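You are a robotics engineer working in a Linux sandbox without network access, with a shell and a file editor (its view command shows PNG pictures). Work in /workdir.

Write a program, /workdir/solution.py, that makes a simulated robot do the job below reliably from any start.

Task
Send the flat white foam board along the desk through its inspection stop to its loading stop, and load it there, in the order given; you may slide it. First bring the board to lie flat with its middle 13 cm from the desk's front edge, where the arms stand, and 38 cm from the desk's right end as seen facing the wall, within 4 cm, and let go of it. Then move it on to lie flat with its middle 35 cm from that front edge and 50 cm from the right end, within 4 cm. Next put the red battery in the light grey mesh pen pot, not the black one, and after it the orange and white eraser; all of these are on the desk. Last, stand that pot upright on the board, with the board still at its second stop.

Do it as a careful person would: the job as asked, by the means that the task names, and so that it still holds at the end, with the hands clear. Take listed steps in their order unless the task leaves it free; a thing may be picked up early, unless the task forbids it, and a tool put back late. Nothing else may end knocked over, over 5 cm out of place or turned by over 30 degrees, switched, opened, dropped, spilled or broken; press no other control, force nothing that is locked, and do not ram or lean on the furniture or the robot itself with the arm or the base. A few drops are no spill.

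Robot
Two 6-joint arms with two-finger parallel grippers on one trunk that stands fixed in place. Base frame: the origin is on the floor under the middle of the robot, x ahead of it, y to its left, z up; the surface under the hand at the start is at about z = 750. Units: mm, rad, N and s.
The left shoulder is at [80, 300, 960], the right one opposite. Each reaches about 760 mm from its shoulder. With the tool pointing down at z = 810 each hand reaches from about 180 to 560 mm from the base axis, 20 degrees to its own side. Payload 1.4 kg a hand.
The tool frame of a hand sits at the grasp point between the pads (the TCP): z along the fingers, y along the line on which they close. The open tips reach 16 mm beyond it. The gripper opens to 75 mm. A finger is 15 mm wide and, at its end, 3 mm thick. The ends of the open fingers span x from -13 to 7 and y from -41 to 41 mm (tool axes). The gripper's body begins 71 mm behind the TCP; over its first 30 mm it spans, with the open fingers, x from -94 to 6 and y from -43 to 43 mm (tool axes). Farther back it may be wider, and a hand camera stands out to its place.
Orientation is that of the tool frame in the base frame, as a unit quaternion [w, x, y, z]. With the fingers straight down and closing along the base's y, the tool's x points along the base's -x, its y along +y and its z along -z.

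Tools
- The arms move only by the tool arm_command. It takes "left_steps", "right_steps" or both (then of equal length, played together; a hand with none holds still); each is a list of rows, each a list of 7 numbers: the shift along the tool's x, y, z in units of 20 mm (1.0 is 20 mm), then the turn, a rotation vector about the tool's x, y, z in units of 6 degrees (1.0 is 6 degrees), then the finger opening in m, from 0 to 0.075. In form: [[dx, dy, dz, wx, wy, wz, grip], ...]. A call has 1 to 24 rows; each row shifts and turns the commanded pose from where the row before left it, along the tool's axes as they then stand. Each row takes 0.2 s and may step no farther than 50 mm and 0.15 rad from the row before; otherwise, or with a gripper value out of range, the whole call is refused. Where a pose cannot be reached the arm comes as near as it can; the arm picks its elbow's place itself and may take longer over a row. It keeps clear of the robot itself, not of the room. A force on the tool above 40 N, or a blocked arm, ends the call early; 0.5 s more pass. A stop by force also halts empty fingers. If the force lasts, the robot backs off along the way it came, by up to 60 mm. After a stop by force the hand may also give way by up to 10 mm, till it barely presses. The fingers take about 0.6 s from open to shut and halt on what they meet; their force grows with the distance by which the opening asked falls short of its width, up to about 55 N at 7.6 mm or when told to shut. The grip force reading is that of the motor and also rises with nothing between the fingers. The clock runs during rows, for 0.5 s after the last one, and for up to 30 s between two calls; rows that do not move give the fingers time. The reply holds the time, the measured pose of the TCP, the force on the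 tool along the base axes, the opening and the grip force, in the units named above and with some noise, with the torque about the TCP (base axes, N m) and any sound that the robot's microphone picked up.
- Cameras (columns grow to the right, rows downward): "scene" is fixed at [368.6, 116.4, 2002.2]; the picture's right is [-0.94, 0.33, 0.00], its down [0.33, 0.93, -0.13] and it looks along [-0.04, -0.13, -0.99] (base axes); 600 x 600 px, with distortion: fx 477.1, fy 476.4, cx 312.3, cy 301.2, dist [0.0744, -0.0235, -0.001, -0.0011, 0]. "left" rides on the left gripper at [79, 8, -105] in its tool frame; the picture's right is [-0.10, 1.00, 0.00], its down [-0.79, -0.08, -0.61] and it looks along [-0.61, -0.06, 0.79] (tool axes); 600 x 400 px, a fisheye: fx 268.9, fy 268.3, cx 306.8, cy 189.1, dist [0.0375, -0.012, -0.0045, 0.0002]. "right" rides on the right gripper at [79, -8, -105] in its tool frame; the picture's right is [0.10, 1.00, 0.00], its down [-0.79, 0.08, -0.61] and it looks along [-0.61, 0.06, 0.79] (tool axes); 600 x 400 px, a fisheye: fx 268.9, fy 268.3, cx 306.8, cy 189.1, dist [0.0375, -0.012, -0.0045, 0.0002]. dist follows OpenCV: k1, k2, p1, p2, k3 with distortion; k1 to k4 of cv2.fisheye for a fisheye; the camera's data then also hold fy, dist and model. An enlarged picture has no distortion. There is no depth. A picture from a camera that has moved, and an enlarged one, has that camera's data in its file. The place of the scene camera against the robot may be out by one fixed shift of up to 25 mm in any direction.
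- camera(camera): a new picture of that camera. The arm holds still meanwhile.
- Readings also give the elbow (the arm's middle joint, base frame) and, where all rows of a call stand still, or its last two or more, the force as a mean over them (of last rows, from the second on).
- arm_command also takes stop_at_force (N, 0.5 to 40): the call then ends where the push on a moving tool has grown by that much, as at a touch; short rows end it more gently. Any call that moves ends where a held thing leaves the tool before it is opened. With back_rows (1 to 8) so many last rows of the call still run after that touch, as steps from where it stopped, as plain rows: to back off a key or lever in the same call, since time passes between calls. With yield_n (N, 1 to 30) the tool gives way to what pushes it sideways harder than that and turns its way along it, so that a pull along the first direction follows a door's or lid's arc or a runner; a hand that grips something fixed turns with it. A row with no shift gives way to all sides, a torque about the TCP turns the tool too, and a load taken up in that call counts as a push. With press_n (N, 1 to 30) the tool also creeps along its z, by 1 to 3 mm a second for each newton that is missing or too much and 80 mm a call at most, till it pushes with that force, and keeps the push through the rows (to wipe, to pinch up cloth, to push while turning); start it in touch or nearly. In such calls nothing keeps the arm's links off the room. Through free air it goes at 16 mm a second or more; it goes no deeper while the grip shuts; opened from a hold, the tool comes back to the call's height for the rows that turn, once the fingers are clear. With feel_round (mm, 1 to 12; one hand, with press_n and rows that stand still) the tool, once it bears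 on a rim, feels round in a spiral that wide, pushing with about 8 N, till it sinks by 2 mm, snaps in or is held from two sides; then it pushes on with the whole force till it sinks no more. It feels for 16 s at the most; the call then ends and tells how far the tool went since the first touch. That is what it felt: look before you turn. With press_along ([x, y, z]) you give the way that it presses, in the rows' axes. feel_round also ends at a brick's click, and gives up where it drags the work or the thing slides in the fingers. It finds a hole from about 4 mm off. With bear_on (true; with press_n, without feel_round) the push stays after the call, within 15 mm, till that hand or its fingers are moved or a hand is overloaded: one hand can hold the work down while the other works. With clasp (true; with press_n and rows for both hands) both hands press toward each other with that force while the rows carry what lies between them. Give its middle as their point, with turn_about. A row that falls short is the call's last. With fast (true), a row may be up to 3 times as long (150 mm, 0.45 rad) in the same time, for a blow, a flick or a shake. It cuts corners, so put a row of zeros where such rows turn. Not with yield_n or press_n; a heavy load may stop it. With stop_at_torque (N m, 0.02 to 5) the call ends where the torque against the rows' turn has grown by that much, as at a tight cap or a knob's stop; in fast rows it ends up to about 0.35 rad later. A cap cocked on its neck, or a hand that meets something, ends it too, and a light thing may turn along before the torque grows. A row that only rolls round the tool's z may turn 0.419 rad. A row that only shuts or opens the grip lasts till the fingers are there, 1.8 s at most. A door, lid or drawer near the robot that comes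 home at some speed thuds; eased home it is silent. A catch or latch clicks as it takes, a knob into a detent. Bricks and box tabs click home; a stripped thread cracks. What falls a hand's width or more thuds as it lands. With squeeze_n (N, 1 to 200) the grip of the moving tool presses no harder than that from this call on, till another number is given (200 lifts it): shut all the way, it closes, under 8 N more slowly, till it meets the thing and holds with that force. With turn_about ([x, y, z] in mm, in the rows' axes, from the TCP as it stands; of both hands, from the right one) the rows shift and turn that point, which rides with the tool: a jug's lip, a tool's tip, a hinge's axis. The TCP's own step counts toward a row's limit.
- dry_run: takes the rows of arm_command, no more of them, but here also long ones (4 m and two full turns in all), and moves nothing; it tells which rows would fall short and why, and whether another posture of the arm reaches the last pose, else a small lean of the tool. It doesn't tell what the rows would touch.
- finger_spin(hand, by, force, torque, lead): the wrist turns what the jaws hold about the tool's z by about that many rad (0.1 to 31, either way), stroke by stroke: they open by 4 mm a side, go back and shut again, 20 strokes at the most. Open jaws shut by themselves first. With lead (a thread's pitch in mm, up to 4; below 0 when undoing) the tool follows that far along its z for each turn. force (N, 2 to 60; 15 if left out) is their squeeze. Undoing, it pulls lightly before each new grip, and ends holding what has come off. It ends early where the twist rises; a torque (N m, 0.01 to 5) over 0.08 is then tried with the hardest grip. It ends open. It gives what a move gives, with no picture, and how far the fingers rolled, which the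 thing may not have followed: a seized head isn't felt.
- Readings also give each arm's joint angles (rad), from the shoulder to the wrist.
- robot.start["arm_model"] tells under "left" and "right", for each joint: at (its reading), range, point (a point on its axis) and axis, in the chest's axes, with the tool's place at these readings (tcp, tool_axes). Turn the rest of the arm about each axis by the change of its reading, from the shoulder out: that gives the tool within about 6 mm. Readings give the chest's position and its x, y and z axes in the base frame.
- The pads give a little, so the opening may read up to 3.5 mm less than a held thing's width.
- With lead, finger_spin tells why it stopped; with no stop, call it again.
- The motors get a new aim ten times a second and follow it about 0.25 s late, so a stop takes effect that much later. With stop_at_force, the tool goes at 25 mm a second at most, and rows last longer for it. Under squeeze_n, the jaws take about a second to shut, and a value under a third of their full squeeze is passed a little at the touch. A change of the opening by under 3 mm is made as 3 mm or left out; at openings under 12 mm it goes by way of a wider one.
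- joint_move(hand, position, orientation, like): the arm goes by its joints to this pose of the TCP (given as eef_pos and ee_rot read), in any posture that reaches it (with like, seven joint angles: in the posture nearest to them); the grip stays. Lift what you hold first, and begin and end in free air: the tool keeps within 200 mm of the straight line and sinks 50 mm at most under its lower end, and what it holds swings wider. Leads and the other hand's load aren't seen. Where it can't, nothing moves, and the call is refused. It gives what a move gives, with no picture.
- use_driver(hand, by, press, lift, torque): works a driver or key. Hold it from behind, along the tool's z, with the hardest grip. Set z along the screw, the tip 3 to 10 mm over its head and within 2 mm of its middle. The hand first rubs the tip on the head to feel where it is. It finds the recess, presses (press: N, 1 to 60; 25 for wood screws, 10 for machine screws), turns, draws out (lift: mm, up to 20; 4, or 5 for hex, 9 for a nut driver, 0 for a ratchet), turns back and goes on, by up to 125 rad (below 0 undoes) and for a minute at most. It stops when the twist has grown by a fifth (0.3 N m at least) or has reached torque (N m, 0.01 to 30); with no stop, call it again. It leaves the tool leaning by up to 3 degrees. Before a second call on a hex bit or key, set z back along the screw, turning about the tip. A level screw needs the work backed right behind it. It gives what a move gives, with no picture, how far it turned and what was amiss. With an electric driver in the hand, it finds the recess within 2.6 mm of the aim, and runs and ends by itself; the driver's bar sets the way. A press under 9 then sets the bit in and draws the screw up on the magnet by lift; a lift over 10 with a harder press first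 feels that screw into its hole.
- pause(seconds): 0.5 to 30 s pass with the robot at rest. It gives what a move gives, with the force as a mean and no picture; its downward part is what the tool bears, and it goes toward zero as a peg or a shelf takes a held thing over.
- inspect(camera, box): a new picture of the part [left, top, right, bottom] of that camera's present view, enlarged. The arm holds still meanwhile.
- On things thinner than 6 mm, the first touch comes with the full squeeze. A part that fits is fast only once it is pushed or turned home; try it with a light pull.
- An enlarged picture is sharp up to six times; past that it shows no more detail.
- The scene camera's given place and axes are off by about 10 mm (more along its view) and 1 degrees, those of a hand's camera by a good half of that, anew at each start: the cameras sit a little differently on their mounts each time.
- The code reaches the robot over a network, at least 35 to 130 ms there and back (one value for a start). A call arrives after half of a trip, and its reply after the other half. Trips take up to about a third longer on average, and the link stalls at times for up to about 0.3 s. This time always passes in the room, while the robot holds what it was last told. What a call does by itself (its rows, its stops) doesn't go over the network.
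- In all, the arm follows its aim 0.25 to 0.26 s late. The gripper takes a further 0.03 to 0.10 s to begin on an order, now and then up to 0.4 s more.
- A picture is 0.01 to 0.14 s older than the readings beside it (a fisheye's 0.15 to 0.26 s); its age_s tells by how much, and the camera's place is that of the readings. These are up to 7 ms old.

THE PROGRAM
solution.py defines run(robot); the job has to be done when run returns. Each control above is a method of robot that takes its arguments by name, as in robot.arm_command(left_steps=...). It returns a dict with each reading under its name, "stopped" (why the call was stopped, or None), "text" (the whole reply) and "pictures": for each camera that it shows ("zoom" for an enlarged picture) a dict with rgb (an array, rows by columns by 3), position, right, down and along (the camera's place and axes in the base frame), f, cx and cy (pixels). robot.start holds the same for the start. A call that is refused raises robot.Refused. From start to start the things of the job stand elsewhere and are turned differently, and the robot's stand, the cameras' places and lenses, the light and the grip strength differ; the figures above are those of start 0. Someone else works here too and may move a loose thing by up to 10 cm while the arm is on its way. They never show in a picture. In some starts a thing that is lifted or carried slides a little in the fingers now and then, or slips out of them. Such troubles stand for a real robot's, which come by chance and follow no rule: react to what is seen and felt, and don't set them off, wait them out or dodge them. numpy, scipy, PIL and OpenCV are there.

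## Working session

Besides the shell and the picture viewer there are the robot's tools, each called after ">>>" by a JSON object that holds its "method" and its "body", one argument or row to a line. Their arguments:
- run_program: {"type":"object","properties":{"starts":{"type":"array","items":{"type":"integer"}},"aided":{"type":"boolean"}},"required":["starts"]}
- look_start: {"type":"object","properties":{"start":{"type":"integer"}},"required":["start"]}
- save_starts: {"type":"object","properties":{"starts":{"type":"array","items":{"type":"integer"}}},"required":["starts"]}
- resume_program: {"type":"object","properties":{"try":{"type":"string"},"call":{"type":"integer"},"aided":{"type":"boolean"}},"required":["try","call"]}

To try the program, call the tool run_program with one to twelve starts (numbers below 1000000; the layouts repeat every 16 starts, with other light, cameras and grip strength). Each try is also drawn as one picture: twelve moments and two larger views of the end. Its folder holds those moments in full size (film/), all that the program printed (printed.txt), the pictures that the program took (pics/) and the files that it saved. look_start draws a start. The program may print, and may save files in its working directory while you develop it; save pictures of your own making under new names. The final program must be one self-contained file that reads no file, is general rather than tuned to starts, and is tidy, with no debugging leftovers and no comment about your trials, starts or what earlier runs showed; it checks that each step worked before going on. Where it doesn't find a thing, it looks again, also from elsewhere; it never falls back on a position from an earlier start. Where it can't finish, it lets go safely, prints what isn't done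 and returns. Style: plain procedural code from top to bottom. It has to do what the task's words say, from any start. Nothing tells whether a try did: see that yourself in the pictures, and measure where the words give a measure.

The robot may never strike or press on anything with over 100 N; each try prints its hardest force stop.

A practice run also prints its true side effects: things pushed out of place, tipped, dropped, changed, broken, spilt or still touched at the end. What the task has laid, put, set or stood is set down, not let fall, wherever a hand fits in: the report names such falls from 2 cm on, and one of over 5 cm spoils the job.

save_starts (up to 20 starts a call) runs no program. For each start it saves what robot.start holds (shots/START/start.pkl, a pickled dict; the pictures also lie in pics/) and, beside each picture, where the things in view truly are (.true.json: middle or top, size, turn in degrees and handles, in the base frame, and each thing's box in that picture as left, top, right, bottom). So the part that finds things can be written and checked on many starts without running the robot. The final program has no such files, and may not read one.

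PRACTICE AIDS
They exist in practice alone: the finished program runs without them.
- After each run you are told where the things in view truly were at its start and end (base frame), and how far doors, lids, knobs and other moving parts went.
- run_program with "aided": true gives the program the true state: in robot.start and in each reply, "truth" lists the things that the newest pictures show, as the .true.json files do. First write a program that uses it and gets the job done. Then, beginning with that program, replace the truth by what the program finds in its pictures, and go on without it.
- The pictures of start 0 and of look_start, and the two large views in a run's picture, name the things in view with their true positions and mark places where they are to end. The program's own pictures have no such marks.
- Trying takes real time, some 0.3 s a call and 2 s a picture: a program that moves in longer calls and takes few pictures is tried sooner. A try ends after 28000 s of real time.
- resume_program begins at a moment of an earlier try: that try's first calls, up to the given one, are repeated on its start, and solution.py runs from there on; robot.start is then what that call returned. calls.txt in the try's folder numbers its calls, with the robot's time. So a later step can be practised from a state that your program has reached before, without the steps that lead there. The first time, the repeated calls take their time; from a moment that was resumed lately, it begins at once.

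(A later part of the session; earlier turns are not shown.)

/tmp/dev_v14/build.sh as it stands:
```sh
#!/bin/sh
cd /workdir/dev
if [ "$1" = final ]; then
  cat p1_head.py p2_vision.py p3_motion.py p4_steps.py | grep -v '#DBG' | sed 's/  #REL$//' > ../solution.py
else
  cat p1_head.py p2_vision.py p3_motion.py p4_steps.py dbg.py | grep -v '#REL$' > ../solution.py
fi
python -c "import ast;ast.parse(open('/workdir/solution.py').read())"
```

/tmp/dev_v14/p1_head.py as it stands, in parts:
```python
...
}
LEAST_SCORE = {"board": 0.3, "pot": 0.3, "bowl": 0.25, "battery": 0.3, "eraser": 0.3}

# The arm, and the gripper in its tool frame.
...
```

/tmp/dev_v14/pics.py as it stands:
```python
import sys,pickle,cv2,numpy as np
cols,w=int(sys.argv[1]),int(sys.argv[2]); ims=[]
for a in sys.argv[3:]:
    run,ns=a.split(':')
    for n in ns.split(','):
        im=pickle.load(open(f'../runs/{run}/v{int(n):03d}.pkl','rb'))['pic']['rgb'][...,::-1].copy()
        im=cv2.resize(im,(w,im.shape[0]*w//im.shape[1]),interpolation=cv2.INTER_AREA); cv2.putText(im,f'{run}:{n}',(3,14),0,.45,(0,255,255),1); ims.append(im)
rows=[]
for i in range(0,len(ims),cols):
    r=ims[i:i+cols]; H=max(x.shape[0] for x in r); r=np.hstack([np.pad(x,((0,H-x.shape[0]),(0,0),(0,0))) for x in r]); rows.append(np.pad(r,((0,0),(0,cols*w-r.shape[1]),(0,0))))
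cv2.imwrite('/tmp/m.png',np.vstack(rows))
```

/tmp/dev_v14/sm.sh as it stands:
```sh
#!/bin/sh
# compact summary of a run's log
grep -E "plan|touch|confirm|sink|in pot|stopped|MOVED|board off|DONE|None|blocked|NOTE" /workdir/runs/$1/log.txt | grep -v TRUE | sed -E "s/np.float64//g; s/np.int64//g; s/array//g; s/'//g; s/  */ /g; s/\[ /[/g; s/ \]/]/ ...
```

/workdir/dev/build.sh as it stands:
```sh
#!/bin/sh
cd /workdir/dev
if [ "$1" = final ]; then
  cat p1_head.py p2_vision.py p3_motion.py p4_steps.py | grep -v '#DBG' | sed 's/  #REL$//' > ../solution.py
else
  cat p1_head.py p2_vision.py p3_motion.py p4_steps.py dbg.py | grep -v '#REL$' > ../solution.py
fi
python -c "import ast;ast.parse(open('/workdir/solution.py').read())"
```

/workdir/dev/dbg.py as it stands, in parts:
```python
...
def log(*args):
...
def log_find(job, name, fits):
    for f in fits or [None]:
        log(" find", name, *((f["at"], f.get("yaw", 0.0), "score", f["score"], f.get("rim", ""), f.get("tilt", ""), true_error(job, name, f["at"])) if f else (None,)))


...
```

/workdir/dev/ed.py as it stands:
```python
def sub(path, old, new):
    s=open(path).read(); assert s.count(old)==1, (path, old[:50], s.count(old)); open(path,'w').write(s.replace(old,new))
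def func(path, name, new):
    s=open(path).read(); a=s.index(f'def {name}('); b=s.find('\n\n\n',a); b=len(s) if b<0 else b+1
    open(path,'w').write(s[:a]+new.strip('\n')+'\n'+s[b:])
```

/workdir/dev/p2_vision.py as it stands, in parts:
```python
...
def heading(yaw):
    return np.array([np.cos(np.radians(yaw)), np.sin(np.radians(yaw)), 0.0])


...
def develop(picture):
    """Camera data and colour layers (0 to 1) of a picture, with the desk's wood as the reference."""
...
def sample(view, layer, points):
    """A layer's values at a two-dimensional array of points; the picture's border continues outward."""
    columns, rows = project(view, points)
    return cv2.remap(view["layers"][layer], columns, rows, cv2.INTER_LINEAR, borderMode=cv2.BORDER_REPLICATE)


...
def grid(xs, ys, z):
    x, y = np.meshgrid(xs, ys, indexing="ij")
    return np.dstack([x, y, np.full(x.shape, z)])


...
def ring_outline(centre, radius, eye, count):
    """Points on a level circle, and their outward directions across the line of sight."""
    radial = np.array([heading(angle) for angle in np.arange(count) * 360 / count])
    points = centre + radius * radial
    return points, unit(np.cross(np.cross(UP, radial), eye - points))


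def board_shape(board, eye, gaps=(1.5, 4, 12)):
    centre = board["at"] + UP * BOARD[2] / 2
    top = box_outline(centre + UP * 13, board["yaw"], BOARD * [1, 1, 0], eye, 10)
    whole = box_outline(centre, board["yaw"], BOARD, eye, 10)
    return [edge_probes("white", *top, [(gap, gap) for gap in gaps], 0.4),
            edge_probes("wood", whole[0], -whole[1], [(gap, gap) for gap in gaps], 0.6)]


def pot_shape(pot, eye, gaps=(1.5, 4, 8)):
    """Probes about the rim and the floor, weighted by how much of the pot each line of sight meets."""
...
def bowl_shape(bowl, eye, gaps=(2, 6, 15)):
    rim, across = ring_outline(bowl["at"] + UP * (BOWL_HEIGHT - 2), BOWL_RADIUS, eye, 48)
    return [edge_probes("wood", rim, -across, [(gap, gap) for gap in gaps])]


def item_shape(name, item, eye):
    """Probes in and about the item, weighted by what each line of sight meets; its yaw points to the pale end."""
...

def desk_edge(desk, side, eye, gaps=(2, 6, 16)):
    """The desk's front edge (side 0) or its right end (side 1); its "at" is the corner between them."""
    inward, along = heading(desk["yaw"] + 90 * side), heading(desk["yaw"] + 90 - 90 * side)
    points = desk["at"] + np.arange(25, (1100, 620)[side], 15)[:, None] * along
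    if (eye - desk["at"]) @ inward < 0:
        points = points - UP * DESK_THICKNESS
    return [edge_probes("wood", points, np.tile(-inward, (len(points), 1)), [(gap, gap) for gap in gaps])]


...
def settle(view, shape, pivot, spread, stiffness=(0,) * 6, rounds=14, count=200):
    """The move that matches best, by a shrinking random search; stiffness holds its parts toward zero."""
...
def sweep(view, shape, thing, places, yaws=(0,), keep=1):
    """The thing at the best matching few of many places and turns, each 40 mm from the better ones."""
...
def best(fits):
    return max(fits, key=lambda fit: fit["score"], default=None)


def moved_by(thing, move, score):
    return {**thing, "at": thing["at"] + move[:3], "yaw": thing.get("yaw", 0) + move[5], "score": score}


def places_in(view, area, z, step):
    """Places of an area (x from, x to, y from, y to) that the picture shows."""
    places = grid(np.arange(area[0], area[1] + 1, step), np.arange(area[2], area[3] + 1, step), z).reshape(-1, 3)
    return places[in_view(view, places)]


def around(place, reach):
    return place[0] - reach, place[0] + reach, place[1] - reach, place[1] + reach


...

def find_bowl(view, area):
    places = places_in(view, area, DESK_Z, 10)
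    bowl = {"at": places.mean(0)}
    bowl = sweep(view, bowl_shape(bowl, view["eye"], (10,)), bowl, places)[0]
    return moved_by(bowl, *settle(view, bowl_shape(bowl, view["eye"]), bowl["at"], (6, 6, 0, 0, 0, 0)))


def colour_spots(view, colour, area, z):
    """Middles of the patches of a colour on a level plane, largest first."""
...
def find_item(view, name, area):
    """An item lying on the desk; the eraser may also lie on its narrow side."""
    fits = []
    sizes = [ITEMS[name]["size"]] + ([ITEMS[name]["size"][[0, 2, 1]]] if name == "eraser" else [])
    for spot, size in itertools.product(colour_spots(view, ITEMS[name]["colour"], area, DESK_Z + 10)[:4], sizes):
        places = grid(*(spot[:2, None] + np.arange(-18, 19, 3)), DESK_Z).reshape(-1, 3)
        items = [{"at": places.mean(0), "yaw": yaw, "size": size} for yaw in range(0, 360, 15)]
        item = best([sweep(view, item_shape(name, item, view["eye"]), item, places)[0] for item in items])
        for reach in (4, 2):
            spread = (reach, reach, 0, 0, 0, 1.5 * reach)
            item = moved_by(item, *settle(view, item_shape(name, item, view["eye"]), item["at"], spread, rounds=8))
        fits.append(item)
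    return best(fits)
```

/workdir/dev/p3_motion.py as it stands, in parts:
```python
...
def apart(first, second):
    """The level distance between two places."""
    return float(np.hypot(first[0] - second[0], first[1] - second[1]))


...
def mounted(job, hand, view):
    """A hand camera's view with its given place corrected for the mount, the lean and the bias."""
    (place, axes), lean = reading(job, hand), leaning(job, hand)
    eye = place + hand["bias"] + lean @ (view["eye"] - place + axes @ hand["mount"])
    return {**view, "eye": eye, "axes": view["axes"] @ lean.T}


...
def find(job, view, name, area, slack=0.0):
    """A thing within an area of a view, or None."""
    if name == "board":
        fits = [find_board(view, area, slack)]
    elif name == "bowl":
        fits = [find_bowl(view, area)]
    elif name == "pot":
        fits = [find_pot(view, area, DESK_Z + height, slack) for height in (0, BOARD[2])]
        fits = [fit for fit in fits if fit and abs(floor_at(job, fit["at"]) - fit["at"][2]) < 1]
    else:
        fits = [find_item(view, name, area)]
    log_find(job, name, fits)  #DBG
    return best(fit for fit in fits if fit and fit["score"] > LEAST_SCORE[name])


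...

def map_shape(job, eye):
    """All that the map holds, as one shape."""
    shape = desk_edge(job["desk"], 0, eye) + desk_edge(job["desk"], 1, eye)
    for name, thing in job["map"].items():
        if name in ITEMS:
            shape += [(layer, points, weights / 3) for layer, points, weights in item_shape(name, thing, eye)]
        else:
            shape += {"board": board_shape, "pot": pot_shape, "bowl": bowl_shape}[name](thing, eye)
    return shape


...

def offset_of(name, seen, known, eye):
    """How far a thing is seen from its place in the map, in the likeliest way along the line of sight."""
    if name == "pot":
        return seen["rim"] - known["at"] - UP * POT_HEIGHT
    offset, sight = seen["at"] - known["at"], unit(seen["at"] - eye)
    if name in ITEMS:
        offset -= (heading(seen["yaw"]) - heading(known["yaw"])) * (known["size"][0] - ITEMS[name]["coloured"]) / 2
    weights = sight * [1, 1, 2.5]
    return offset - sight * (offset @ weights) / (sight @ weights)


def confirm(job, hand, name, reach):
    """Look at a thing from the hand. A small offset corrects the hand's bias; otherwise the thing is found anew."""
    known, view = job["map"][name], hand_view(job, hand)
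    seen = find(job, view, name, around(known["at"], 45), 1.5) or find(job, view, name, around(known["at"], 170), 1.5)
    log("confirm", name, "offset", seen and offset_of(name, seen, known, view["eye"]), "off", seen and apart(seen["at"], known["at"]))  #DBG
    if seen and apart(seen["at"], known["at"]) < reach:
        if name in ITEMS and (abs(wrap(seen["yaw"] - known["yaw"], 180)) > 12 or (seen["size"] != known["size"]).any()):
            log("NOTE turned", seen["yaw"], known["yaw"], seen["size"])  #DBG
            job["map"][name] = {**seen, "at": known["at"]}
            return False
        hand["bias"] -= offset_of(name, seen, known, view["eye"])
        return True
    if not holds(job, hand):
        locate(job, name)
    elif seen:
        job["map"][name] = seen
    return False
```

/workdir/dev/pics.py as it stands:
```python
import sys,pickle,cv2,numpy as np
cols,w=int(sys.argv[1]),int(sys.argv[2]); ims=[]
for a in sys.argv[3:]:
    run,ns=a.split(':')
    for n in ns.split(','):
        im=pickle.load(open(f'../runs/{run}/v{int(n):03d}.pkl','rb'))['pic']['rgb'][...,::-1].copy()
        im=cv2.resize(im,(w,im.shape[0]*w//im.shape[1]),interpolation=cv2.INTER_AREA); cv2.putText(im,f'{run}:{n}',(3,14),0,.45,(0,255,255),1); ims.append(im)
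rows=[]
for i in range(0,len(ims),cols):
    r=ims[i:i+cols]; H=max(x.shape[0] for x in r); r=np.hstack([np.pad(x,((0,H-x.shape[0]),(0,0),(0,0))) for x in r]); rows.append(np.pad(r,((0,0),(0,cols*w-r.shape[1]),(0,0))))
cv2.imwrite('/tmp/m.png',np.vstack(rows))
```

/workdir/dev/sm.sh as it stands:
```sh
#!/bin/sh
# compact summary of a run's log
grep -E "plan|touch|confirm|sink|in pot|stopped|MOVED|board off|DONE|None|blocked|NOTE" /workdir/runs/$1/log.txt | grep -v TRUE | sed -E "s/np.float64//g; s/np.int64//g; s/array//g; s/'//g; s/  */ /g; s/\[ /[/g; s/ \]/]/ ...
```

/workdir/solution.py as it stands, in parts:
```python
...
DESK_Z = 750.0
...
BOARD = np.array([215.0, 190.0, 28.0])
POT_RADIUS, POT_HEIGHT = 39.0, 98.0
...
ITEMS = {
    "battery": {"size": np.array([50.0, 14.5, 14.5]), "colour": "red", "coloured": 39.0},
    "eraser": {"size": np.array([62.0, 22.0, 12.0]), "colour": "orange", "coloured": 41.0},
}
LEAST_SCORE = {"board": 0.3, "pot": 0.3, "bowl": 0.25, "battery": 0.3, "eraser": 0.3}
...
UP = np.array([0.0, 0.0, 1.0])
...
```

View /tmp/m.png

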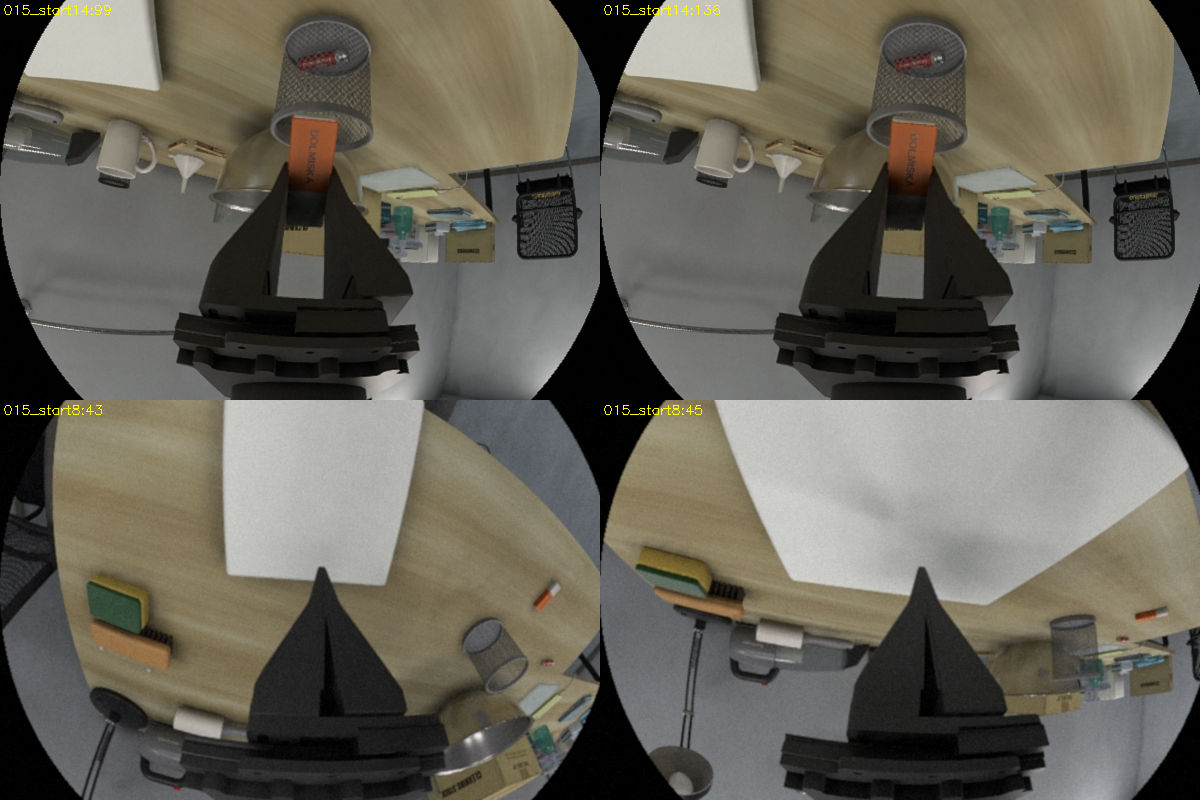

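```bash
cd /workdir/dev; python - <<'EOF'
from ed import *
s=open('p2_vision.py').read()
s=s.replace('''def desk_edge(''','''def shape_of(name, thing, eye):
    if name in ITEMS:
        return item_shape(name, thing, eye)
    return {"board": board_shape, "pot": pot_shape, "bowl": bowl_shape}[name](thing, eye)


def desk_edge(''')
s=s.replace('''def places_in(''','''def refine(view, name, thing, slack=0.0):
    """The thing fitted near where it is taken to be. Slack is the doubt about the camera's tilt in degrees;
    with it, a large thing's height is fitted too and given as its "lift"."""
    floor, firm = thing["at"][2], 1 / max(slack, 0.1)
    free, spin = slack * (name not in ITEMS), {"pot": 0, "bowl": 0, "board": 0.4}.get(name, 1.5)
    for reach in (6, 2):
        pivot = thing["at"] + UP * POT_HEIGHT * (name == "pot")
        spread = (reach, reach, free * reach / 1.5, free, free, spin * reach)
        move, score = settle(view, shape_of(name, thing, view["eye"]), pivot, spread, (0, 0, firm / 5, firm, firm, 0), rounds=12)
        thing = moved_by(thing, move, score)
    return {**thing, "at": np.r_[thing["at"][:2], floor], "lift": thing["at"][2] - floor}


def places_in(''')
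open('p2_vision.py','w').write(s)
func('p2_vision.py','find_board','''
def find_board(view, area, slack):
    places = places_in(view, area, DESK_Z, 12)
    if len(places):
        patch = grid((-50, 0, 50), (-50, 0, 50), BOARD[2]).reshape(-1, 3)
        places = places[sample(view, "white", places[:, None] + patch).mean(1) > 0.3]
    if len(places) == 0:
        return None
    board = {"at": places.mean(0), "yaw": 0.0}
    board = sweep(view, board_shape(board, view["eye"], (12,)), board, places, np.arange(0, 180, 7.5))[0]
    return best(refine(view, "board", {**board, "yaw": board["yaw"] + extra}, slack) for extra in (0, 90))
''')
func('p2_vision.py','find_pot','''
def find_pot(view, area, z, slack):
    """The grey pot standing at height z."""
    places = places_in(view, area, z, 6)
    if len(places):
        disc = np.vstack([ring_outline(np.zeros(3), radius, UP * 1000, 10)[0] for radius in (15, 30)])
        places = places[sample(view, "mesh", places[:, None] + disc).mean(1) > 0.45]
    if len(places) == 0:
        return None
    fits = []
    for lift in (0, -12, 12) if slack else (0,):
        pot = {"at": places.mean(0) + UP * lift}
        fits += sweep(view, pot_shape(pot, view["eye"], (4, 8)), pot, places + UP * lift, keep=2)
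    pot = best(refine(view, "pot", fit, slack) for fit in fits)
    return {**pot, "at": np.r_[pot["at"][:2], z], "lift": pot["at"][2] + pot["lift"] - z}
''')
func('p2_vision.py','find_bowl','''
def find_bowl(view, area):
    places = places_in(view, area, DESK_Z, 10)
    if len(places) == 0:
        return None
    bowl = {"at": places.mean(0)}
    return refine(view, "bowl", sweep(view, bowl_shape(bowl, view["eye"], (10,)), bowl, places)[0])
''')
sub('p2_vision.py','''        item = best([sweep(view, item_shape(name, item, view["eye"]), item, places)[0] for item in items])
        for reach in (4, 2):
            spread = (reach, reach, 0, 0, 0, 1.5 * reach)
            item = moved_by(item, *settle(view, item_shape(name, item, view["eye"]), item["at"], spread, rounds=8))
        fits.append(item)
''','''        item = best(sweep(view, item_shape(name, item, view["eye"]), item, places)[0] for item in items)
        fits.append(refine(view, name, item))
''')
func('p3_motion.py','map_shape','''
def map_shape(job, eye):
    """All that the map holds, as one shape."""
    shape = desk_edge(job["desk"], 0, eye) + desk_edge(job["desk"], 1, eye)
    for name, thing in job["map"].items():
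        share = 1 / 3 if name in ITEMS else 1
        shape += [(layer, points, share * weights) for layer, points, weights in shape_of(name, thing, eye)]
    return shape
''')
func('p3_motion.py','offset_of','''
def sighted(job, view, name):
    """A thing in a hand's view: at its place in the map, unless another place nearby matches clearly better."""
    known = job["map"][name]
    same, other = refine(view, name, known, 1.5), find(job, view, name, around(known["at"], 140), 1.5)
    log(" same", same["at"], "score", same["score"])  #DBG
    seen = other if other and other["score"] > same["score"] + 0.08 else same
    return seen if seen["score"] > 1.4 * LEAST_SCORE[name] else None


def offset_of(name, seen, known, eye):
    """How far a thing is seen from its place in the map; along the line of sight, an item's is the likeliest."""
    offset = seen["at"] + UP * seen["lift"] - known["at"]
    if name in ITEMS:
        offset -= (heading(seen["yaw"]) - heading(known["yaw"])) * (known["size"][0] - ITEMS[name]["coloured"]) / 2
        sight = seen["at"] - eye
        offset -= sight * (offset @ (sight * [1, 1, 2])) / (sight @ (sight * [1, 1, 2]))
    return offset
''')
sub('p3_motion.py','''    seen = find(job, view, name, around(known["at"], 45), 1.5) or find(job, view, name, around(known["at"], 170), 1.5)
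''','''    seen = sighted(job, view, name)
''')
sub('dbg.py','''f.get("rim", ""), f.get("tilt", "")''','''f.get("lift", "")''')
EOF
./build.sh; cat > t6.py <<'EOF'
# confirm-type fits on saved hand pictures, with the bias disturbed
import sys,pickle,glob,time,re
exec(open('../solution.py').read())
np.set_printoptions(precision=2, suppress=True)
rng=np.random.default_rng(1); res={}
for run in sum((sorted(glob.glob('../runs/'+p)) for p in sys.argv[2:]),[]):
    n=None; seenkeys=0
    for line in open(run+'/log.txt'):
        m=re.search(r'PIC (\d+) \{.camera.: .(left|right)',line)
        if m: n=int(m[1])
        m=re.search(r'confirm (\w+) offset',line)
        if not m or n is None or m[1] not in sys.argv[1]: continue
        name=m[1]; seenkeys+=1
        if seenkeys>14: break
        d=pickle.load(open(f'{run}/v{n:03d}.pkl','rb')); job=d['job']
        hand=[h for h in job['hands'] if h['name']==d['kw']['camera']][0]; dev=develop(d['pic']); b0=hand['bias'].copy(); out=[]
        for e in (np.zeros(3), rng.normal(0,1,3)*[8,8,6]):
            hand['bias']=b0+e; v=mounted(job,hand,dev); f=sighted(job,v,name)
            out.append(None if f is None else (offset_of(name,f,job['map'][name],v['eye'])-e,f['score'],apart(f['at'],job['map'][name]['at']+e)))
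        tag=f"{run[8:]}:{n}"
        if None in out or out[0][2]>20 or np.linalg.norm(out[0][0]-out[1][0])>(12 if name in ITEMS else 6): print(tag,name,[o and (o[0].round(),round(float(o[1]),2)) for o in out],flush=True)
        else: res.setdefault(name,[]).append([*out[0][0],out[0][1],np.linalg.norm(out[0][0]-out[1][0])])
for k,r in res.items():
    r=np.array(r); print(k,len(r),'off sd',r[:,:3].std(0),'mean',r[:,:3].mean(0),'score',np.percentile(r[:,3],[0,5,50]),'repeat',np.percentile(r[:,4],[50,90]))
EOF
export OMP_NUM_THREADS=1; time python t6.py board,pot '015*' '014_start[1257]'
```

```text
board 56 off sd [3.63 2.78 4.97] mean [1.31 0.85 0.79] score [0.46 0.49 0.61] repeat [0.02 0.06]
pot 61 off sd [3.82 3.67 4.72] mean [-2.03  0.14  3.98] score [0.55 0.56 0.75] repeat [0.03 0.07]
real	1m53.816s
user	1m53.690s
sys	0m0.164s
```

```bash
cd /workdir/dev; python - <<'EOF'
from ed import *
sub('p1_head.py','''LEAST_SCORE = {"board": 0.3, "pot": 0.3, "bowl": 0.25, "battery": 0.3, "eraser": 0.3}
''','''
# How well a shape has to match, in the scene camera and in a hand's.
LEAST_SCORE = {"board": (0.3, 0.33), "pot": (0.3, 0.48), "bowl": (0.25, 0.3), "battery": (0.3, 0.4), "eraser": (0.35, 0.4)}
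''')
sub('p3_motion.py','''fit["score"] > LEAST_SCORE[name])''','''fit["score"] > LEAST_SCORE[name][slack > 0])''')
sub('p3_motion.py','''1.4 * LEAST_SCORE[name]''','''LEAST_SCORE[name][1]''')
EOF
./build.sh; export OMP_NUM_THREADS=1; time python t6.py battery,eraser '015*' '014_start[1257]' 014_start13
```

```text
015_start15:75 eraser [(array([40., -8., 12.]), 0.8), (array([40., -7., 12.]), 0.81)]
014_start1:84 eraser [(array([1., 1., 0.]), 0.75), (array([ 0., -2., 14.]), 0.65)]
014_start2:49 battery [(array([-11., -83.,   5.]), 0.78), (array([-11., -84.,   1.]), 0.79)]
014_start5:76 eraser [(array([-1.,  6., -1.]), 0.87), (array([-15.,   8.,  14.]), 0.83)]
battery 23 off sd [2.95 4.93 1.22] mean [ 1.35 -0.08  0.61] score [0.58 0.61 0.77] repeat [4.08 8.08]
eraser 23 off sd [2.84 5.58 0.52] mean [-1.89  0.47  0.02] score [0.74 0.8  0.84] repeat [3.4  6.96]
real	1m1.485s
user	1m5.156s
sys	0m2.879s
```

>>> {"method": "run_program", "body": {
  "starts": [8,43,61,66,77,33,52],
  "aided": true
}}

```text
start 8: the program ran to its end; ended at 259 s after 154 calls; force stops 0; side effects: none; picture: runs/016_start8/film.png
truly, at the start (base frame, mm): foam lid middle [417.0, -363.0, 764.0], turned -164.0 degrees; desk front strip top [415.0, 25.0, 750.0], turned -90.0 degrees; wide desk top top [720.0, -20.0, 750.0], turned -90.0 degrees; aa battery middle [523.0, 445.0, 757.0], turned -78.0 degrees; pen pot top [517.0, 148.0, 754.0], turned -167.0 degrees; eraser middle [395.0, 231.0, 756.0], turned 169.0 degrees; pen pot middle [517.0, 148.0, 799.0], turned -167.0 degrees; sponge middle [650.0, -430.0, 766.0]; water bowl middle [710.0, 290.0, 812.0], turned -90.0 degrees; upholstery brush middle [717.0, -405.0, 770.0], turned -90.0 degrees; white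 dry wipe middle [690.0, 614.0, 752.0], its own corners [[585.0, 689.0, 751.0], [587.0, 689.0, 752.0], [786.0, 699.0, 751.0], [782.0, 700.0, 751.0]], 52% lying open
truly, at the end (base frame, mm): foam lid middle [629.0, -85.0, 764.0], turned -163.0 degrees; desk front strip top [415.0, 25.0, 750.0], turned -90.0 degrees; wide desk top top [720.0, -20.0, 750.0], turned -90.0 degrees; aa battery middle [643.0, -76.0, 789.0], turned 144.0 degrees; pen pot top [638.0, -76.0, 782.0], turned 167.0 degrees; eraser middle [629.0, -86.0, 793.0], turned 137.0 degrees; pen pot middle [638.0, -76.0, 827.0], turned 167.0 degrees
truly, parts that move: peg leg turns from 0 (shut) to 11 (open) degrees: -0 at the start, -0 to -0 on the way, -0 at the end; peg leg turns from 0 (shut) to 11 (open) degrees: -0 at the start, -0 to -0 on the way, -0 at the end; peg leg turns from 0 (shut) to 11 (open) degrees: -0 at the start, -0 to -0 on the way, -0 at the end; peg leg turns from 0 (shut) to 11 (open) degrees: -0 at the start, -0 to -0 on the way, -0 at the end; peg leg turns from 0 (shut) to 11 (open) degrees: -0 at the start, -0 to -0 on the way, -0 at the end; carton flap turns from 0 (shut) to 150 (open) degrees: -0 at the start, -0 to -0 on the way, -0 at the end
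All done.
t 259.0 calls 154

start 43: the program ran to its end; ended at 206 s after 136 calls; force stops 0; side effects: none; picture: runs/016_start43/film.png
truly, at the start (base frame, mm): foam lid middle [312.0, -250.0, 764.0], turned -84.0 degrees; desk front strip top [365.0, 75.0, 750.0], turned -90.0 degrees; wide desk top top [670.0, 30.0, 750.0], turned -90.0 degrees; aa battery middle [449.0, 384.0, 757.0], turned -165.0 degrees; pen pot top [316.0, 142.0, 754.0], turned -118.0 degrees; eraser middle [498.0, 285.0, 756.0], turned 84.0 degrees; pen pot middle [316.0, 142.0, 799.0], turned -118.0 degrees; sponge middle [600.0, -380.0, 766.0]; water bowl middle [660.0, 340.0, 812.0], turned -90.0 degrees; upholstery brush middle [667.0, -355.0, 770.0], turned -90.0 degrees
truly, at the end (base frame, mm): foam lid middle [577.0, -38.0, 764.0], turned -82.0 degrees; wide desk top top [670.0, 30.0, 750.0], turned -90.0 degrees; aa battery middle [319.0, 136.0, 761.0], turned 146.0 degrees; pen pot top [315.0, 143.0, 754.0], turned -118.0 degrees; eraser middle [498.0, 285.0, 756.0], turned 84.0 degrees; pen pot middle [315.0, 143.0, 799.0], turned -118.0 degrees
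truly, parts that move: middle drawer unit drawer slides from 0 (shut) to 455 (open) mm: 0 at the start, 0 to 0 on the way, 0 at the end; peg leg turns from 0 (shut) to 11 (open) degrees: -0 at the start, -0 to -0 on the way, -0 at the end
Not done: put the eraser in the pot; stand the pot on the board
t 189.9 calls 136

start 61: the program ran to its end; ended at 252 s after 152 calls; force stops 0; side effects: none; picture: runs/016_start61/film.png
truly, at the start (base frame, mm): foam lid middle [448.0, -321.0, 764.0], turned -82.0 degrees; desk front strip top [415.0, 75.0, 750.0], turned -90.0 degrees; wide desk top top [720.0, 30.0, 750.0], turned -90.0 degrees; aa battery middle [525.0, 344.0, 757.0], turned 94.0 degrees; pen pot top [447.0, 278.0, 754.0], turned 89.0 degrees; eraser middle [340.0, 187.0, 756.0], turned 168.0 degrees; pen pot middle [447.0, 278.0, 799.0], turned 89.0 degrees; sponge middle [650.0, -380.0, 766.0]; water bowl middle [710.0, 340.0, 812.0], turned -90.0 degrees; upholstery brush middle [717.0, -355.0, 770.0], turned -90.0 degrees
truly, at the end (base frame, mm): foam lid middle [634.0, -37.0, 764.0], turned -82.0 degrees; desk front strip top [415.0, 75.0, 750.0], turned -90.0 degrees; wide desk top top [720.0, 30.0, 750.0], turned -90.0 degrees; aa battery middle [636.0, -34.0, 789.0], turned 129.0 degrees; pen pot top [629.0, -42.0, 782.0], turned 29.0 degrees; eraser middle [628.0, -47.0, 793.0], turned 131.0 degrees; pen pot middle [629.0, -42.0, 827.0], turned 29.0 degrees
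truly, parts that move: peg leg turns from 0 (shut) to 11 (open) degrees: -0 at the start, -0 to -0 on the way, -0 at the end; peg leg turns from 0 (shut) to 11 (open) degrees: -0 at the start, -0 to -0 on the way, -0 at the end; peg leg turns from 0 (shut) to 11 (open) degrees: -0 at the start, -0 to -0 on the way, -0 at the end; peg leg turns from 0 (shut) to 11 (open) degrees: -0 at the start, -0 to -0 on the way, -0 at the end
All done.
t 252.1 calls 152

start 66: the program crashed; ended at 42 s after 15 calls; force stops 0; side effects: none; picture: runs/016_start66/film.png
truly, at the start (base frame, mm): foam lid middle [513.0, -171.0, 764.0], turned 98.0 degrees; desk front strip top [415.0, 75.0, 750.0], turned -90.0 degrees; wide desk top top [720.0, 30.0, 750.0], turned -90.0 degrees; aa battery middle [494.0, 345.0, 757.0], turned -142.0 degrees; pen pot top [406.0, 160.0, 754.0], turned 6.0 degrees; eraser middle [403.0, 419.0, 756.0], turned -33.0 degrees; pen pot middle [406.0, 160.0, 799.0], turned 6.0 degrees; sponge middle [650.0, -380.0, 766.0]; water bowl middle [710.0, 340.0, 812.0], turned -90.0 degrees; upholstery brush middle [717.0, -355.0, 770.0], turned -90.0 degrees; paper scrap middle [800.0, -440.0, 754.0], turned 60.0 degrees
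truly, at the end (base frame, mm): foam lid middle [592.0, -177.0, 764.0], turned 98.0 degrees; desk front strip top [415.0, 75.0, 750.0], turned -90.0 degrees; wide desk top top [720.0, 30.0, 750.0], turned -90.0 degrees; aa battery middle [494.0, 345.0, 757.0], turned -142.0 degrees; pen pot top [406.0, 160.0, 754.0], turned 6.0 degrees; eraser middle [403.0, 419.0, 756.0], turned -33.0 degrees; pen pot middle [406.0, 160.0, 799.0], turned 6.0 degrees; sponge middle [650.0, -380.0, 766.0]; upholstery brush middle [717.0, -355.0, 770.0], turned -90.0 degrees; paper scrap middle [800.0, -440.0, 754.0], turned 60.0 degrees; lint roller middle [915.0, -160.0, 776.0], turned -87.0 degrees
Traceback (most recent call last):
  File "solution.py", line 1144, in run
    while steps and steps[0][1](job, *steps[0][2]):
                    ~~~~~~~~~~~^^^^^^^^^^^^^^^^^^^
  File "solution.py", line 980, in send_board
    drag_board(job, goal)
    ~~~~~~~~~~^^^^^^^^^^^
  File "solution.py", line 957, in drag_board
    plan = close_in(job, "board", lambda: plan_drag(job, goal))
  File "solution.py", line 950, in close_in
    if confirm(job, hand, name, 22 + 4 * attempt):
       ~~~~~~~^^^^^^^^^^^^^^^^^^^^^^^^^^^^^^^^^^^
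  File "solution.py", line 809, in confirm
    known, view = job["map"][name], hand_view(job, hand)
                                    ~~~~~~~~~^^^^^^^^^^^
  File "solution.py", line 643, in hand_view
    return mounted(job, hand, develop(job["robot"].camera(camera=hand["name"])["pictures"][hand["name"]]))
                                      ~~~~~~~~~~~~~~~~~~~^^^^^^^^^^^^^^^^^^^^^
  File "solution.py", line 1183, in g
    held = any(h["grip"] == 0 and r[h["name"] + "_opening"] > 1.5 for h in j["hands"])
  File "solution.py", line 1183, in <genexpr>
    held = any(h["grip"] == 0 and r[h["name"] + "_opening"] > 1.5 for h in j["hands"])
                                  ~^^^^^^^^^^^^^^^^^^^^^^^^
KeyError: 'right_opening'

start 77: the program ran to its end; ended at 213 s after 127 calls; force stops 0; side effects: none; picture: runs/016_start77/film.png
truly, at the start (base frame, mm): foam lid middle [448.0, -321.0, 764.0], turned -82.0 degrees; desk front strip top [415.0, 75.0, 750.0], turned -90.0 degrees; aa battery middle [525.0, 344.0, 757.0], turned 94.0 degrees; pen pot top [447.0, 278.0, 754.0], turned 89.0 degrees; eraser middle [340.0, 187.0, 756.0], turned 168.0 degrees; pen pot middle [447.0, 278.0, 799.0], turned 89.0 degrees; sponge middle [650.0, -380.0, 766.0]; water bowl middle [710.0, 340.0, 812.0], turned -90.0 degrees; upholstery brush middle [717.0, -355.0, 770.0], turned -90.0 degrees; paper scrap middle [751.0, -360.0, 753.0], turned 110.0 degrees; paper scrap middle [775.0, -300.0, 753.0], turned -90.0 degrees; paper scrap middle [775.0, -390.0, 753.0], turned 10.0 degrees; paper scrap middle [810.0, -335.0, 754.0], turned -40.0 degrees; paper scrap middle [800.0, -440.0, 754.0], turned 60.0 degrees
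truly, at the end (base frame, mm): foam lid middle [631.0, -29.0, 764.0], turned -82.0 degrees; desk front strip top [415.0, 75.0, 750.0], turned -90.0 degrees; aa battery middle [642.0, -15.0, 789.0], turned -28.0 degrees; pen pot top [632.0, -30.0, 782.0], turned 46.0 degrees; eraser middle [629.0, -37.0, 788.0], turned 162.0 degrees; pen pot middle [632.0, -30.0, 827.0], turned 46.0 degrees
truly, parts that move: peg leg turns from 0 (shut) to 11 (open) degrees: -0 at the start, -0 to -0 on the way, -0 at the end
All done.
t 212.4 calls 127

start 33: the program ran to its end; ended at 222 s after 127 calls; force stops 0; side effects: none; picture: runs/016_start33/film.png
truly, at the start (base frame, mm): foam lid middle [391.0, -486.0, 764.0], turned -112.0 degrees; desk front strip top [415.0, -25.0, 750.0], turned -90.0 degrees; wide desk top top [720.0, -70.0, 750.0], turned -90.0 degrees; aa battery middle [391.0, 154.0, 757.0], turned 6.0 degrees; pen pot top [370.0, 55.0, 754.0], turned 47.0 degrees; eraser middle [292.0, 175.0, 756.0], turned 80.0 degrees; pen pot middle [370.0, 55.0, 799.0], turned 47.0 degrees; water bowl middle [710.0, 240.0, 812.0], turned -90.0 degrees; white dry wipe middle [690.0, 564.0, 752.0], its own corners [[585.0, 639.0, 751.0], [587.0, 639.0, 752.0], [786.0, 649.0, 751.0], [782.0, 650.0, 751.0]], 52% lying open; sponge middle [650.0, -480.0, 766.0]
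truly, at the end (base frame, mm): foam lid middle [626.0, -123.0, 764.0], turned -110.0 degrees; desk front strip top [415.0, -25.0, 750.0], turned -90.0 degrees; wide desk top top [720.0, -70.0, 750.0], turned -90.0 degrees; aa battery middle [650.0, -149.0, 807.0], turned 85.0 degrees; pen pot top [640.0, -121.0, 782.0], turned 17.0 degrees; eraser middle [636.0, -116.0, 805.0], turned -63.0 degrees; pen pot middle [640.0, -121.0, 827.0], turned 17.0 degrees
truly, parts that move: peg leg turns from 0 (shut) to 11 (open) degrees: -0 at the start, -0 to -0 on the way, -0 at the end; peg leg turns from 0 (shut) to 11 (open) degrees: -0 at the start, -0 to -0 on the way, -0 at the end; peg leg turns from 0 (shut) to 11 (open) degrees: -0 at the start, -0 to -0 on the way, -0 at the end
All done.
t 221.8 calls 127

start 52: the program ran to its end; ended at 231 s after 128 calls; force stops 0; side effects: none; picture: runs/016_start52/film.png
truly, at the start (base frame, mm): foam lid middle [434.0, -406.0, 764.0], turned 6.0 degrees; desk front strip top [415.0, 25.0, 750.0], turned -90.0 degrees; wide desk top top [720.0, -20.0, 750.0], turned -90.0 degrees; aa battery middle [324.0, 275.0, 757.0], turned 76.0 degrees; pen pot top [487.0, 164.0, 754.0], turned -125.0 degrees; eraser middle [550.0, 292.0, 756.0], turned 75.0 degrees; pen pot middle [487.0, 164.0, 799.0], turned -125.0 degrees; sponge middle [650.0, -430.0, 766.0]; water bowl middle [710.0, 290.0, 812.0], turned -90.0 degrees; upholstery brush middle [717.0, -405.0, 770.0], turned -90.0 degrees; paper scrap middle [751.0, -410.0, 753.0], turned 110.0 degrees; paper scrap middle [775.0, -350.0, 753.0], turned -90.0 degrees; paper scrap middle [775.0, -440.0, 753.0], turned 10.0 degrees; white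 dry wipe middle [690.0, 614.0, 752.0], its own corners [[585.0, 689.0, 751.0], [587.0, 689.0, 752.0], [786.0, 699.0, 751.0], [782.0, 700.0, 751.0]], 52% lying open
truly, at the end (base frame, mm): foam lid middle [633.0, -79.0, 764.0], turned 6.0 degrees; desk front strip top [415.0, 25.0, 750.0], turned -90.0 degrees; wide desk top top [720.0, -20.0, 750.0], turned -90.0 degrees; aa battery middle [663.0, -90.0, 807.0], turned -108.0 degrees; pen pot top [643.0, -83.0, 782.0], turned -135.0 degrees; eraser middle [622.0, -75.0, 813.0], turned -103.0 degrees; pen pot middle [643.0, -83.0, 827.0], turned -135.0 degrees
truly, parts that move: peg leg turns from 0 (shut) to 11 (open) degrees: -0 at the start, -0 to -0 on the way, -0 at the end; peg leg turns from 0 (shut) to 11 (open) degrees: -0 at the start, -0 to -0 on the way, -0 at the end; peg leg turns from 0 (shut) to 11 (open) degrees: -0 at the start, -0 to -0 on the way, -0 at the end; peg leg turns from 0 (shut) to 11 (open) degrees: -0 at the start, -0 to -0 on the way, -0 at the end; peg leg turns from 0 (shut) to 11 (open) degrees: -0 at the start, -0 to -0 on the way, -0 at the end
All done.
t 230.3 calls 128
```

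```bash
cd /workdir/dev; sed -i 's/r\[h\["name"\] + "_opening"\]/r.get(h["name"] + "_opening", j["reply"][h["name"] + "_opening"])/g' dbg.py; ./build.sh; ./sm.sh 016_start43 | cut -c300-1500; grep -A200 "DONE put the battery" ../runs/016_start43/log.txt | grep -E "find|PIC" | cut -c1-130 | head -24; grep -m12 -E "find|desk" ../runs/016_start43/log.txt | cut -c1-130;  grep -E "MOVED|blocked|NOTE" ../runs/016*/log.txt | cut -c1-150
```

```text
 [0 2 -0] off 2|board touch -2|board off loading stop 37|plan board right,0,[569,-68,794,24,32,0]|c [-23 16 -13] off 28|c [-5 0 -0] off 5|board touch -3|board off loading stop 3|DONE bring the board|find battery None|find battery None|plan battery left,44,[468,368,767,16,25,0]|c [3 2 1] off 5|c [1 0 0] off 2|item touch -0 width 13 xy [1 -1]|plan pot left,0,[339,121,840,-32,0,0]|c [0 2 3] off 2|c [0 0 -0] off 0|sink 0|in pot battery [455,18]|DONE put the battery|plan eraser None|in pot eraser [374,22]|plan eraser None|in pot eraser [374,23]|plan eraser None|in pot eraser [377,22]|plan eraser None|in pot eraser [374,23]|plan eraser None|in pot eraser [376,21]|plan eraser None|in pot eraser [376,21]|plan eraser None
 189.9 PIC 110 {'camera': 'scene'}
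 189.9  find bowl [696.7 321.6 750. ] 0.00 score 0.52 0.00 err [11.4 10.9] true [660.0, 340.0, 812.0] y-90.0 t0
 189.9  find pot [339.6 122.8 750. ] 0.00 score 0.44 0.00 err [-1.3 10.1] true [315.0, 143.0, 799.0] y-118.0 t0
 189.9  find eraser [650.3 264.  750. ] 123.81 score 0.35 0.00 err [126.8   8.5] true [498.0, 285.0, 756.0] y84.0 t0
 189.9  find board [609.2 -58.1 750. ] 98.36 score 0.30 0.00 err [5.8 9.5] true [577.0, -38.0, 764.0] y-82.0 t0
 189.9 PIC 111 {'camera': 'scene', 'box': [188, 198, 404, 414]}
 189.9  find pot [338.4 122.2 750. ] 0.00 score 0.50 0.00 err [-2.5  9.6] true [315.0, 143.0, 799.0] y-118.0 t0
 189.9 PIC 112 {'camera': 'scene', 'box': [15, 188, 219, 392]}
 189.9  find eraser [650.2 263.6 750. ] 123.46 score 0.42 0.00 err [126.7   8.1] true [498.0, 285.0, 756.0] y84.0 t0
 189.9 PIC 113 {'camera': 'scene'}
 189.9  find bowl [696.6 321.7 750. ] 0.00 score 0.51 0.00 err [11.2 11. ] true [660.0, 340.0, 812.0] y-90.0 t0
 189.9  find pot [339.5 122.9 750. ] 0.00 score 0.44 0.00 err [-1.4 10.2] true [315.0, 143.0, 799.0] y-118.0 t0
 189.9  find eraser [650.1 263.9 750. ] 124.24 score 0.35 0.00 err [126.6   8.4] true [498.0, 285.0, 756.0] y84.0 t0
 189.9  find board [609.2 -58.1 750. ] 98.25 score 0.30 0.00 err [5.8 9.5] true [577.0, -38.0, 764.0] y-82.0 t0
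 189.9 PIC 114 {'camera': 'scene', 'box': [188, 198, 404, 414]}
 189.9  find pot [338.  122.4 750. ] 0.00 score 0.50 0.00 err [-2.9  9.8] true [315.0, 143.0, 799.0] y-118.0 t0
 189.9 PIC 115 {'camera': 'scene', 'box': [226, 236, 366, 376]}
 189.9 PIC 116 {'camera': 'scene', 'box': [14, 188, 218, 392]}
 189.9  find eraser [650.1 263.6 750. ] 123.69 score 0.43 0.00 err [126.6   8.1] true [498.0, 285.0, 756.0] y84.0 t0
 189.9 PIC 117 {'camera': 'scene'}
 189.9  find bowl [696.4 322.  750. ] 0.00 score 0.52 0.00 err [11.  11.4] true [660.0, 340.0, 812.0] y-90.0 t0
 189.9  find pot [339.6 122.8 750. ] 0.00 score 0.44 0.00 err [-1.3 10.1] true [315.0, 143.0, 799.0] y-118.0 t0
 189.9  find eraser [648.8 264.  750. ] 126.04 score 0.36 0.00 err [125.3   8.5] true [498.0, 285.0, 756.0] y84.0 t0
 189.9  find board [609.3 -58.  750. ] 98.32 score 0.30 0.00 err [5.9 9.6] true [577.0, -38.0, 764.0] y-82.0 t0
   6.8  find board [497.5  -3.5 750. ] 88.98 score 0.18 0.00 err [159.2 276.4] true [312.0, -250.0, 764.0] y-84.0 t0
   6.8  find bowl [696.3 322.  750. ] 0.00 score 0.52 0.00 err [11.  11.4] true [660.0, 340.0, 812.0] y-90.0 t0
   6.8  find pot [340.6 122.  750. ] 0.00 score 0.53 0.00 err [-1.3 10.3] true [316.0, 142.0, 799.0] y-118.0 t0
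   6.8  find battery None
   6.8  find eraser [647.9 264.5 750. ] 128.28 score 0.37 0.00 err [124.4   9. ] true [498.0, 285.0, 756.0] y84.0 t0
   6.8 desk [ 257.8 -555.6  750. ] 0.16 [45.6 52.3] shift [0. 0. 0.] [365.0, 75.0, 750.0]
   6.8  find board [497.3  -4.5 750. ] 89.17 score 0.18 0.00 err [159.1 275.5] true [312.0, -250.0, 764.0] y-84.0 t0
  12.6  find board [ 301. -247.  750.] 97.75 score 0.55 3.18 err [-37.9  33.5] true [312.0, -250.0, 764.0] y-84.0 t0
  20.4  find pot [320.6 142.4 750. ] 0.00 score 0.61 2.49 err [-21.2  30.8] true [316.0, 142.0, 799.0] y-118.0 t0
  32.0  find board [ 310.6 -255.7  750. ] 98.34 score 0.55 -1.15 err [-28.4  24.7] true [312.0, -250.0, 764.0] y-84.0 t0
  32.0 DONE find the desk, the board and the pot
  37.7  find board [ 270.  -280.2  750. ] 94.93 score 0.13 0.00 err [-69.1   0.3] true [312.0, -250.0, 764.0] y-84.0 t0
../runs/016_start61/log.txt: 102.4 MOVED aa battery [525.0, 344.0, 757.0] [513.0, 285.0, 757.0]
../runs/016_start66/log.txt:  39.9 MOVED foam lid [513.0, -171.0, 764.0] [578.0, -176.0, 764.0]
../runs/016_start8/log.txt: 128.2 MOVED aa battery [523.0, 445.0, 757.0] [600.0, 400.0, 757.0]
```

```bash
cd /workdir/dev; cat > lay.py <<'EOF'
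# picture and its layers
import sys,pickle
exec(open('../solution.py').read())
rows=[]
for a in sys.argv[2:]:
    run,n=a.split(':'); pic=pickle.load(open(f'../runs/{run}/v{int(n):03d}.pkl','rb'))['pic']; v=develop(pic)
    ims=[pic['rgb'][...,::-1]]+[cv2.cvtColor((v['layers'][k]*255).astype(np.uint8),cv2.COLOR_GRAY2BGR) for k in sys.argv[1].split(',')]
    w=1260//len(ims); rows.append(np.hstack([cv2.resize(i,(w,w*i.shape[0]//i.shape[1]),interpolation=cv2.INTER_AREA) for i in ims]))
cv2.imwrite('/tmp/m.png',np.vstack(rows))
EOF
python lay.py white,orange 016_start43:3 016_start43:112
```

```text
(no output)
```

View /tmp/m.png

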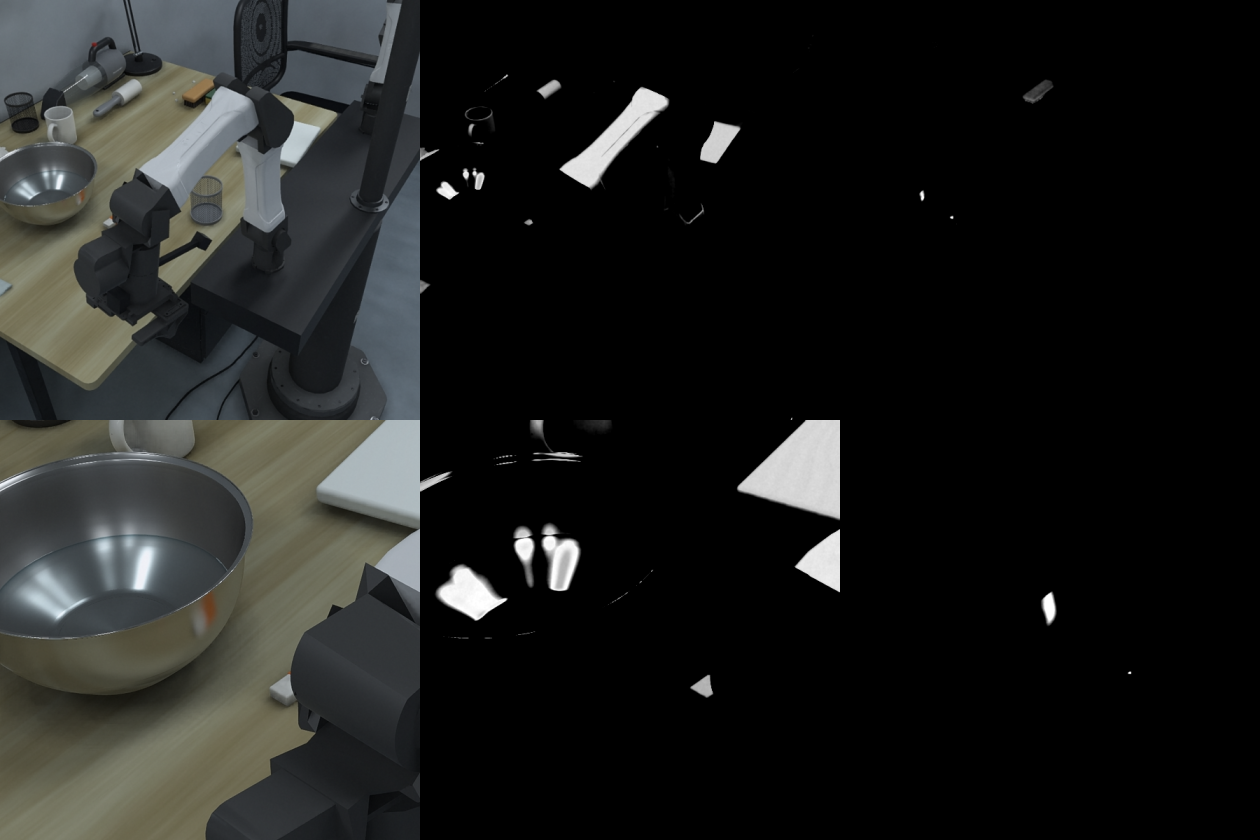

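```bash
cd /workdir/dev; python - <<'EOF'
import pickle,numpy as np
np.set_printoptions(precision=2,suppress=True,linewidth=200)
E=[]
for s in range(80):
    d=pickle.load(open(f'../shots/{s}/start.pkl','rb')); E.append(d['pictures']['scene']['position'])
E=np.array(E); 
print([(s,*map(int,e)) for s,e in enumerate(E) if e[2]<1850 or abs(e[1])>400 or abs(e[0]-400)>350])
print(E.min(0),E.max(0))
m=d['arm_model']['left']; print(np.array(m['range']), np.array(m['point']))
print(np.array([pickle.load(open(f'../shots/{s}/start.pkl','rb'))['chest position'] for s in range(80)]).std(0))
EOF
grep -c . ../solution.py; python pics.py 3 420 016_start61:3 016_start66:3 016_start77:3
```

```text
[(1, 807, 258, 2301), (2, 760, 539, 2246), (7, 854, -14, 1944), (24, 574, -463, 2262), (27, 874, 233, 2284), (28, 677, -432, 2256), (29, 585, -421, 2273), (34, 931, 431, 2238), (36, 591, -466, 2279), (38, 834, -57, 2308), (43, -278, 1035, 1702), (50, 831, 165, 1946), (55, 979, -204, 2246), (61, 932, -416, 1791), (66, 944, -475, 1741), (74, 920, 94, 1921), (77, 990, -687, 1522)]
[-278.4 -687.2 1522.3] [ 990.  1035.7 2308.7]
[[-2.58  3.02]
 [-1.54  2.06]
 [ 0.    0.  ]
 [ 0.03  3.05]
 [-1.54  1.54]
 [ 0.03  3.11]
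 [-2.06  2.06]] [[ 60.  300.  -40.9]
 [ 80.  300.    0. ]
 [ 80.  300.    0. ]
 [198.6 300.2 235.9]
 [440.9 300.6 165.7]
 [480.5 300.7  91.8]
 [441.1 300.5  56.4]]
[0.1  0.11 0.09]
1004
```

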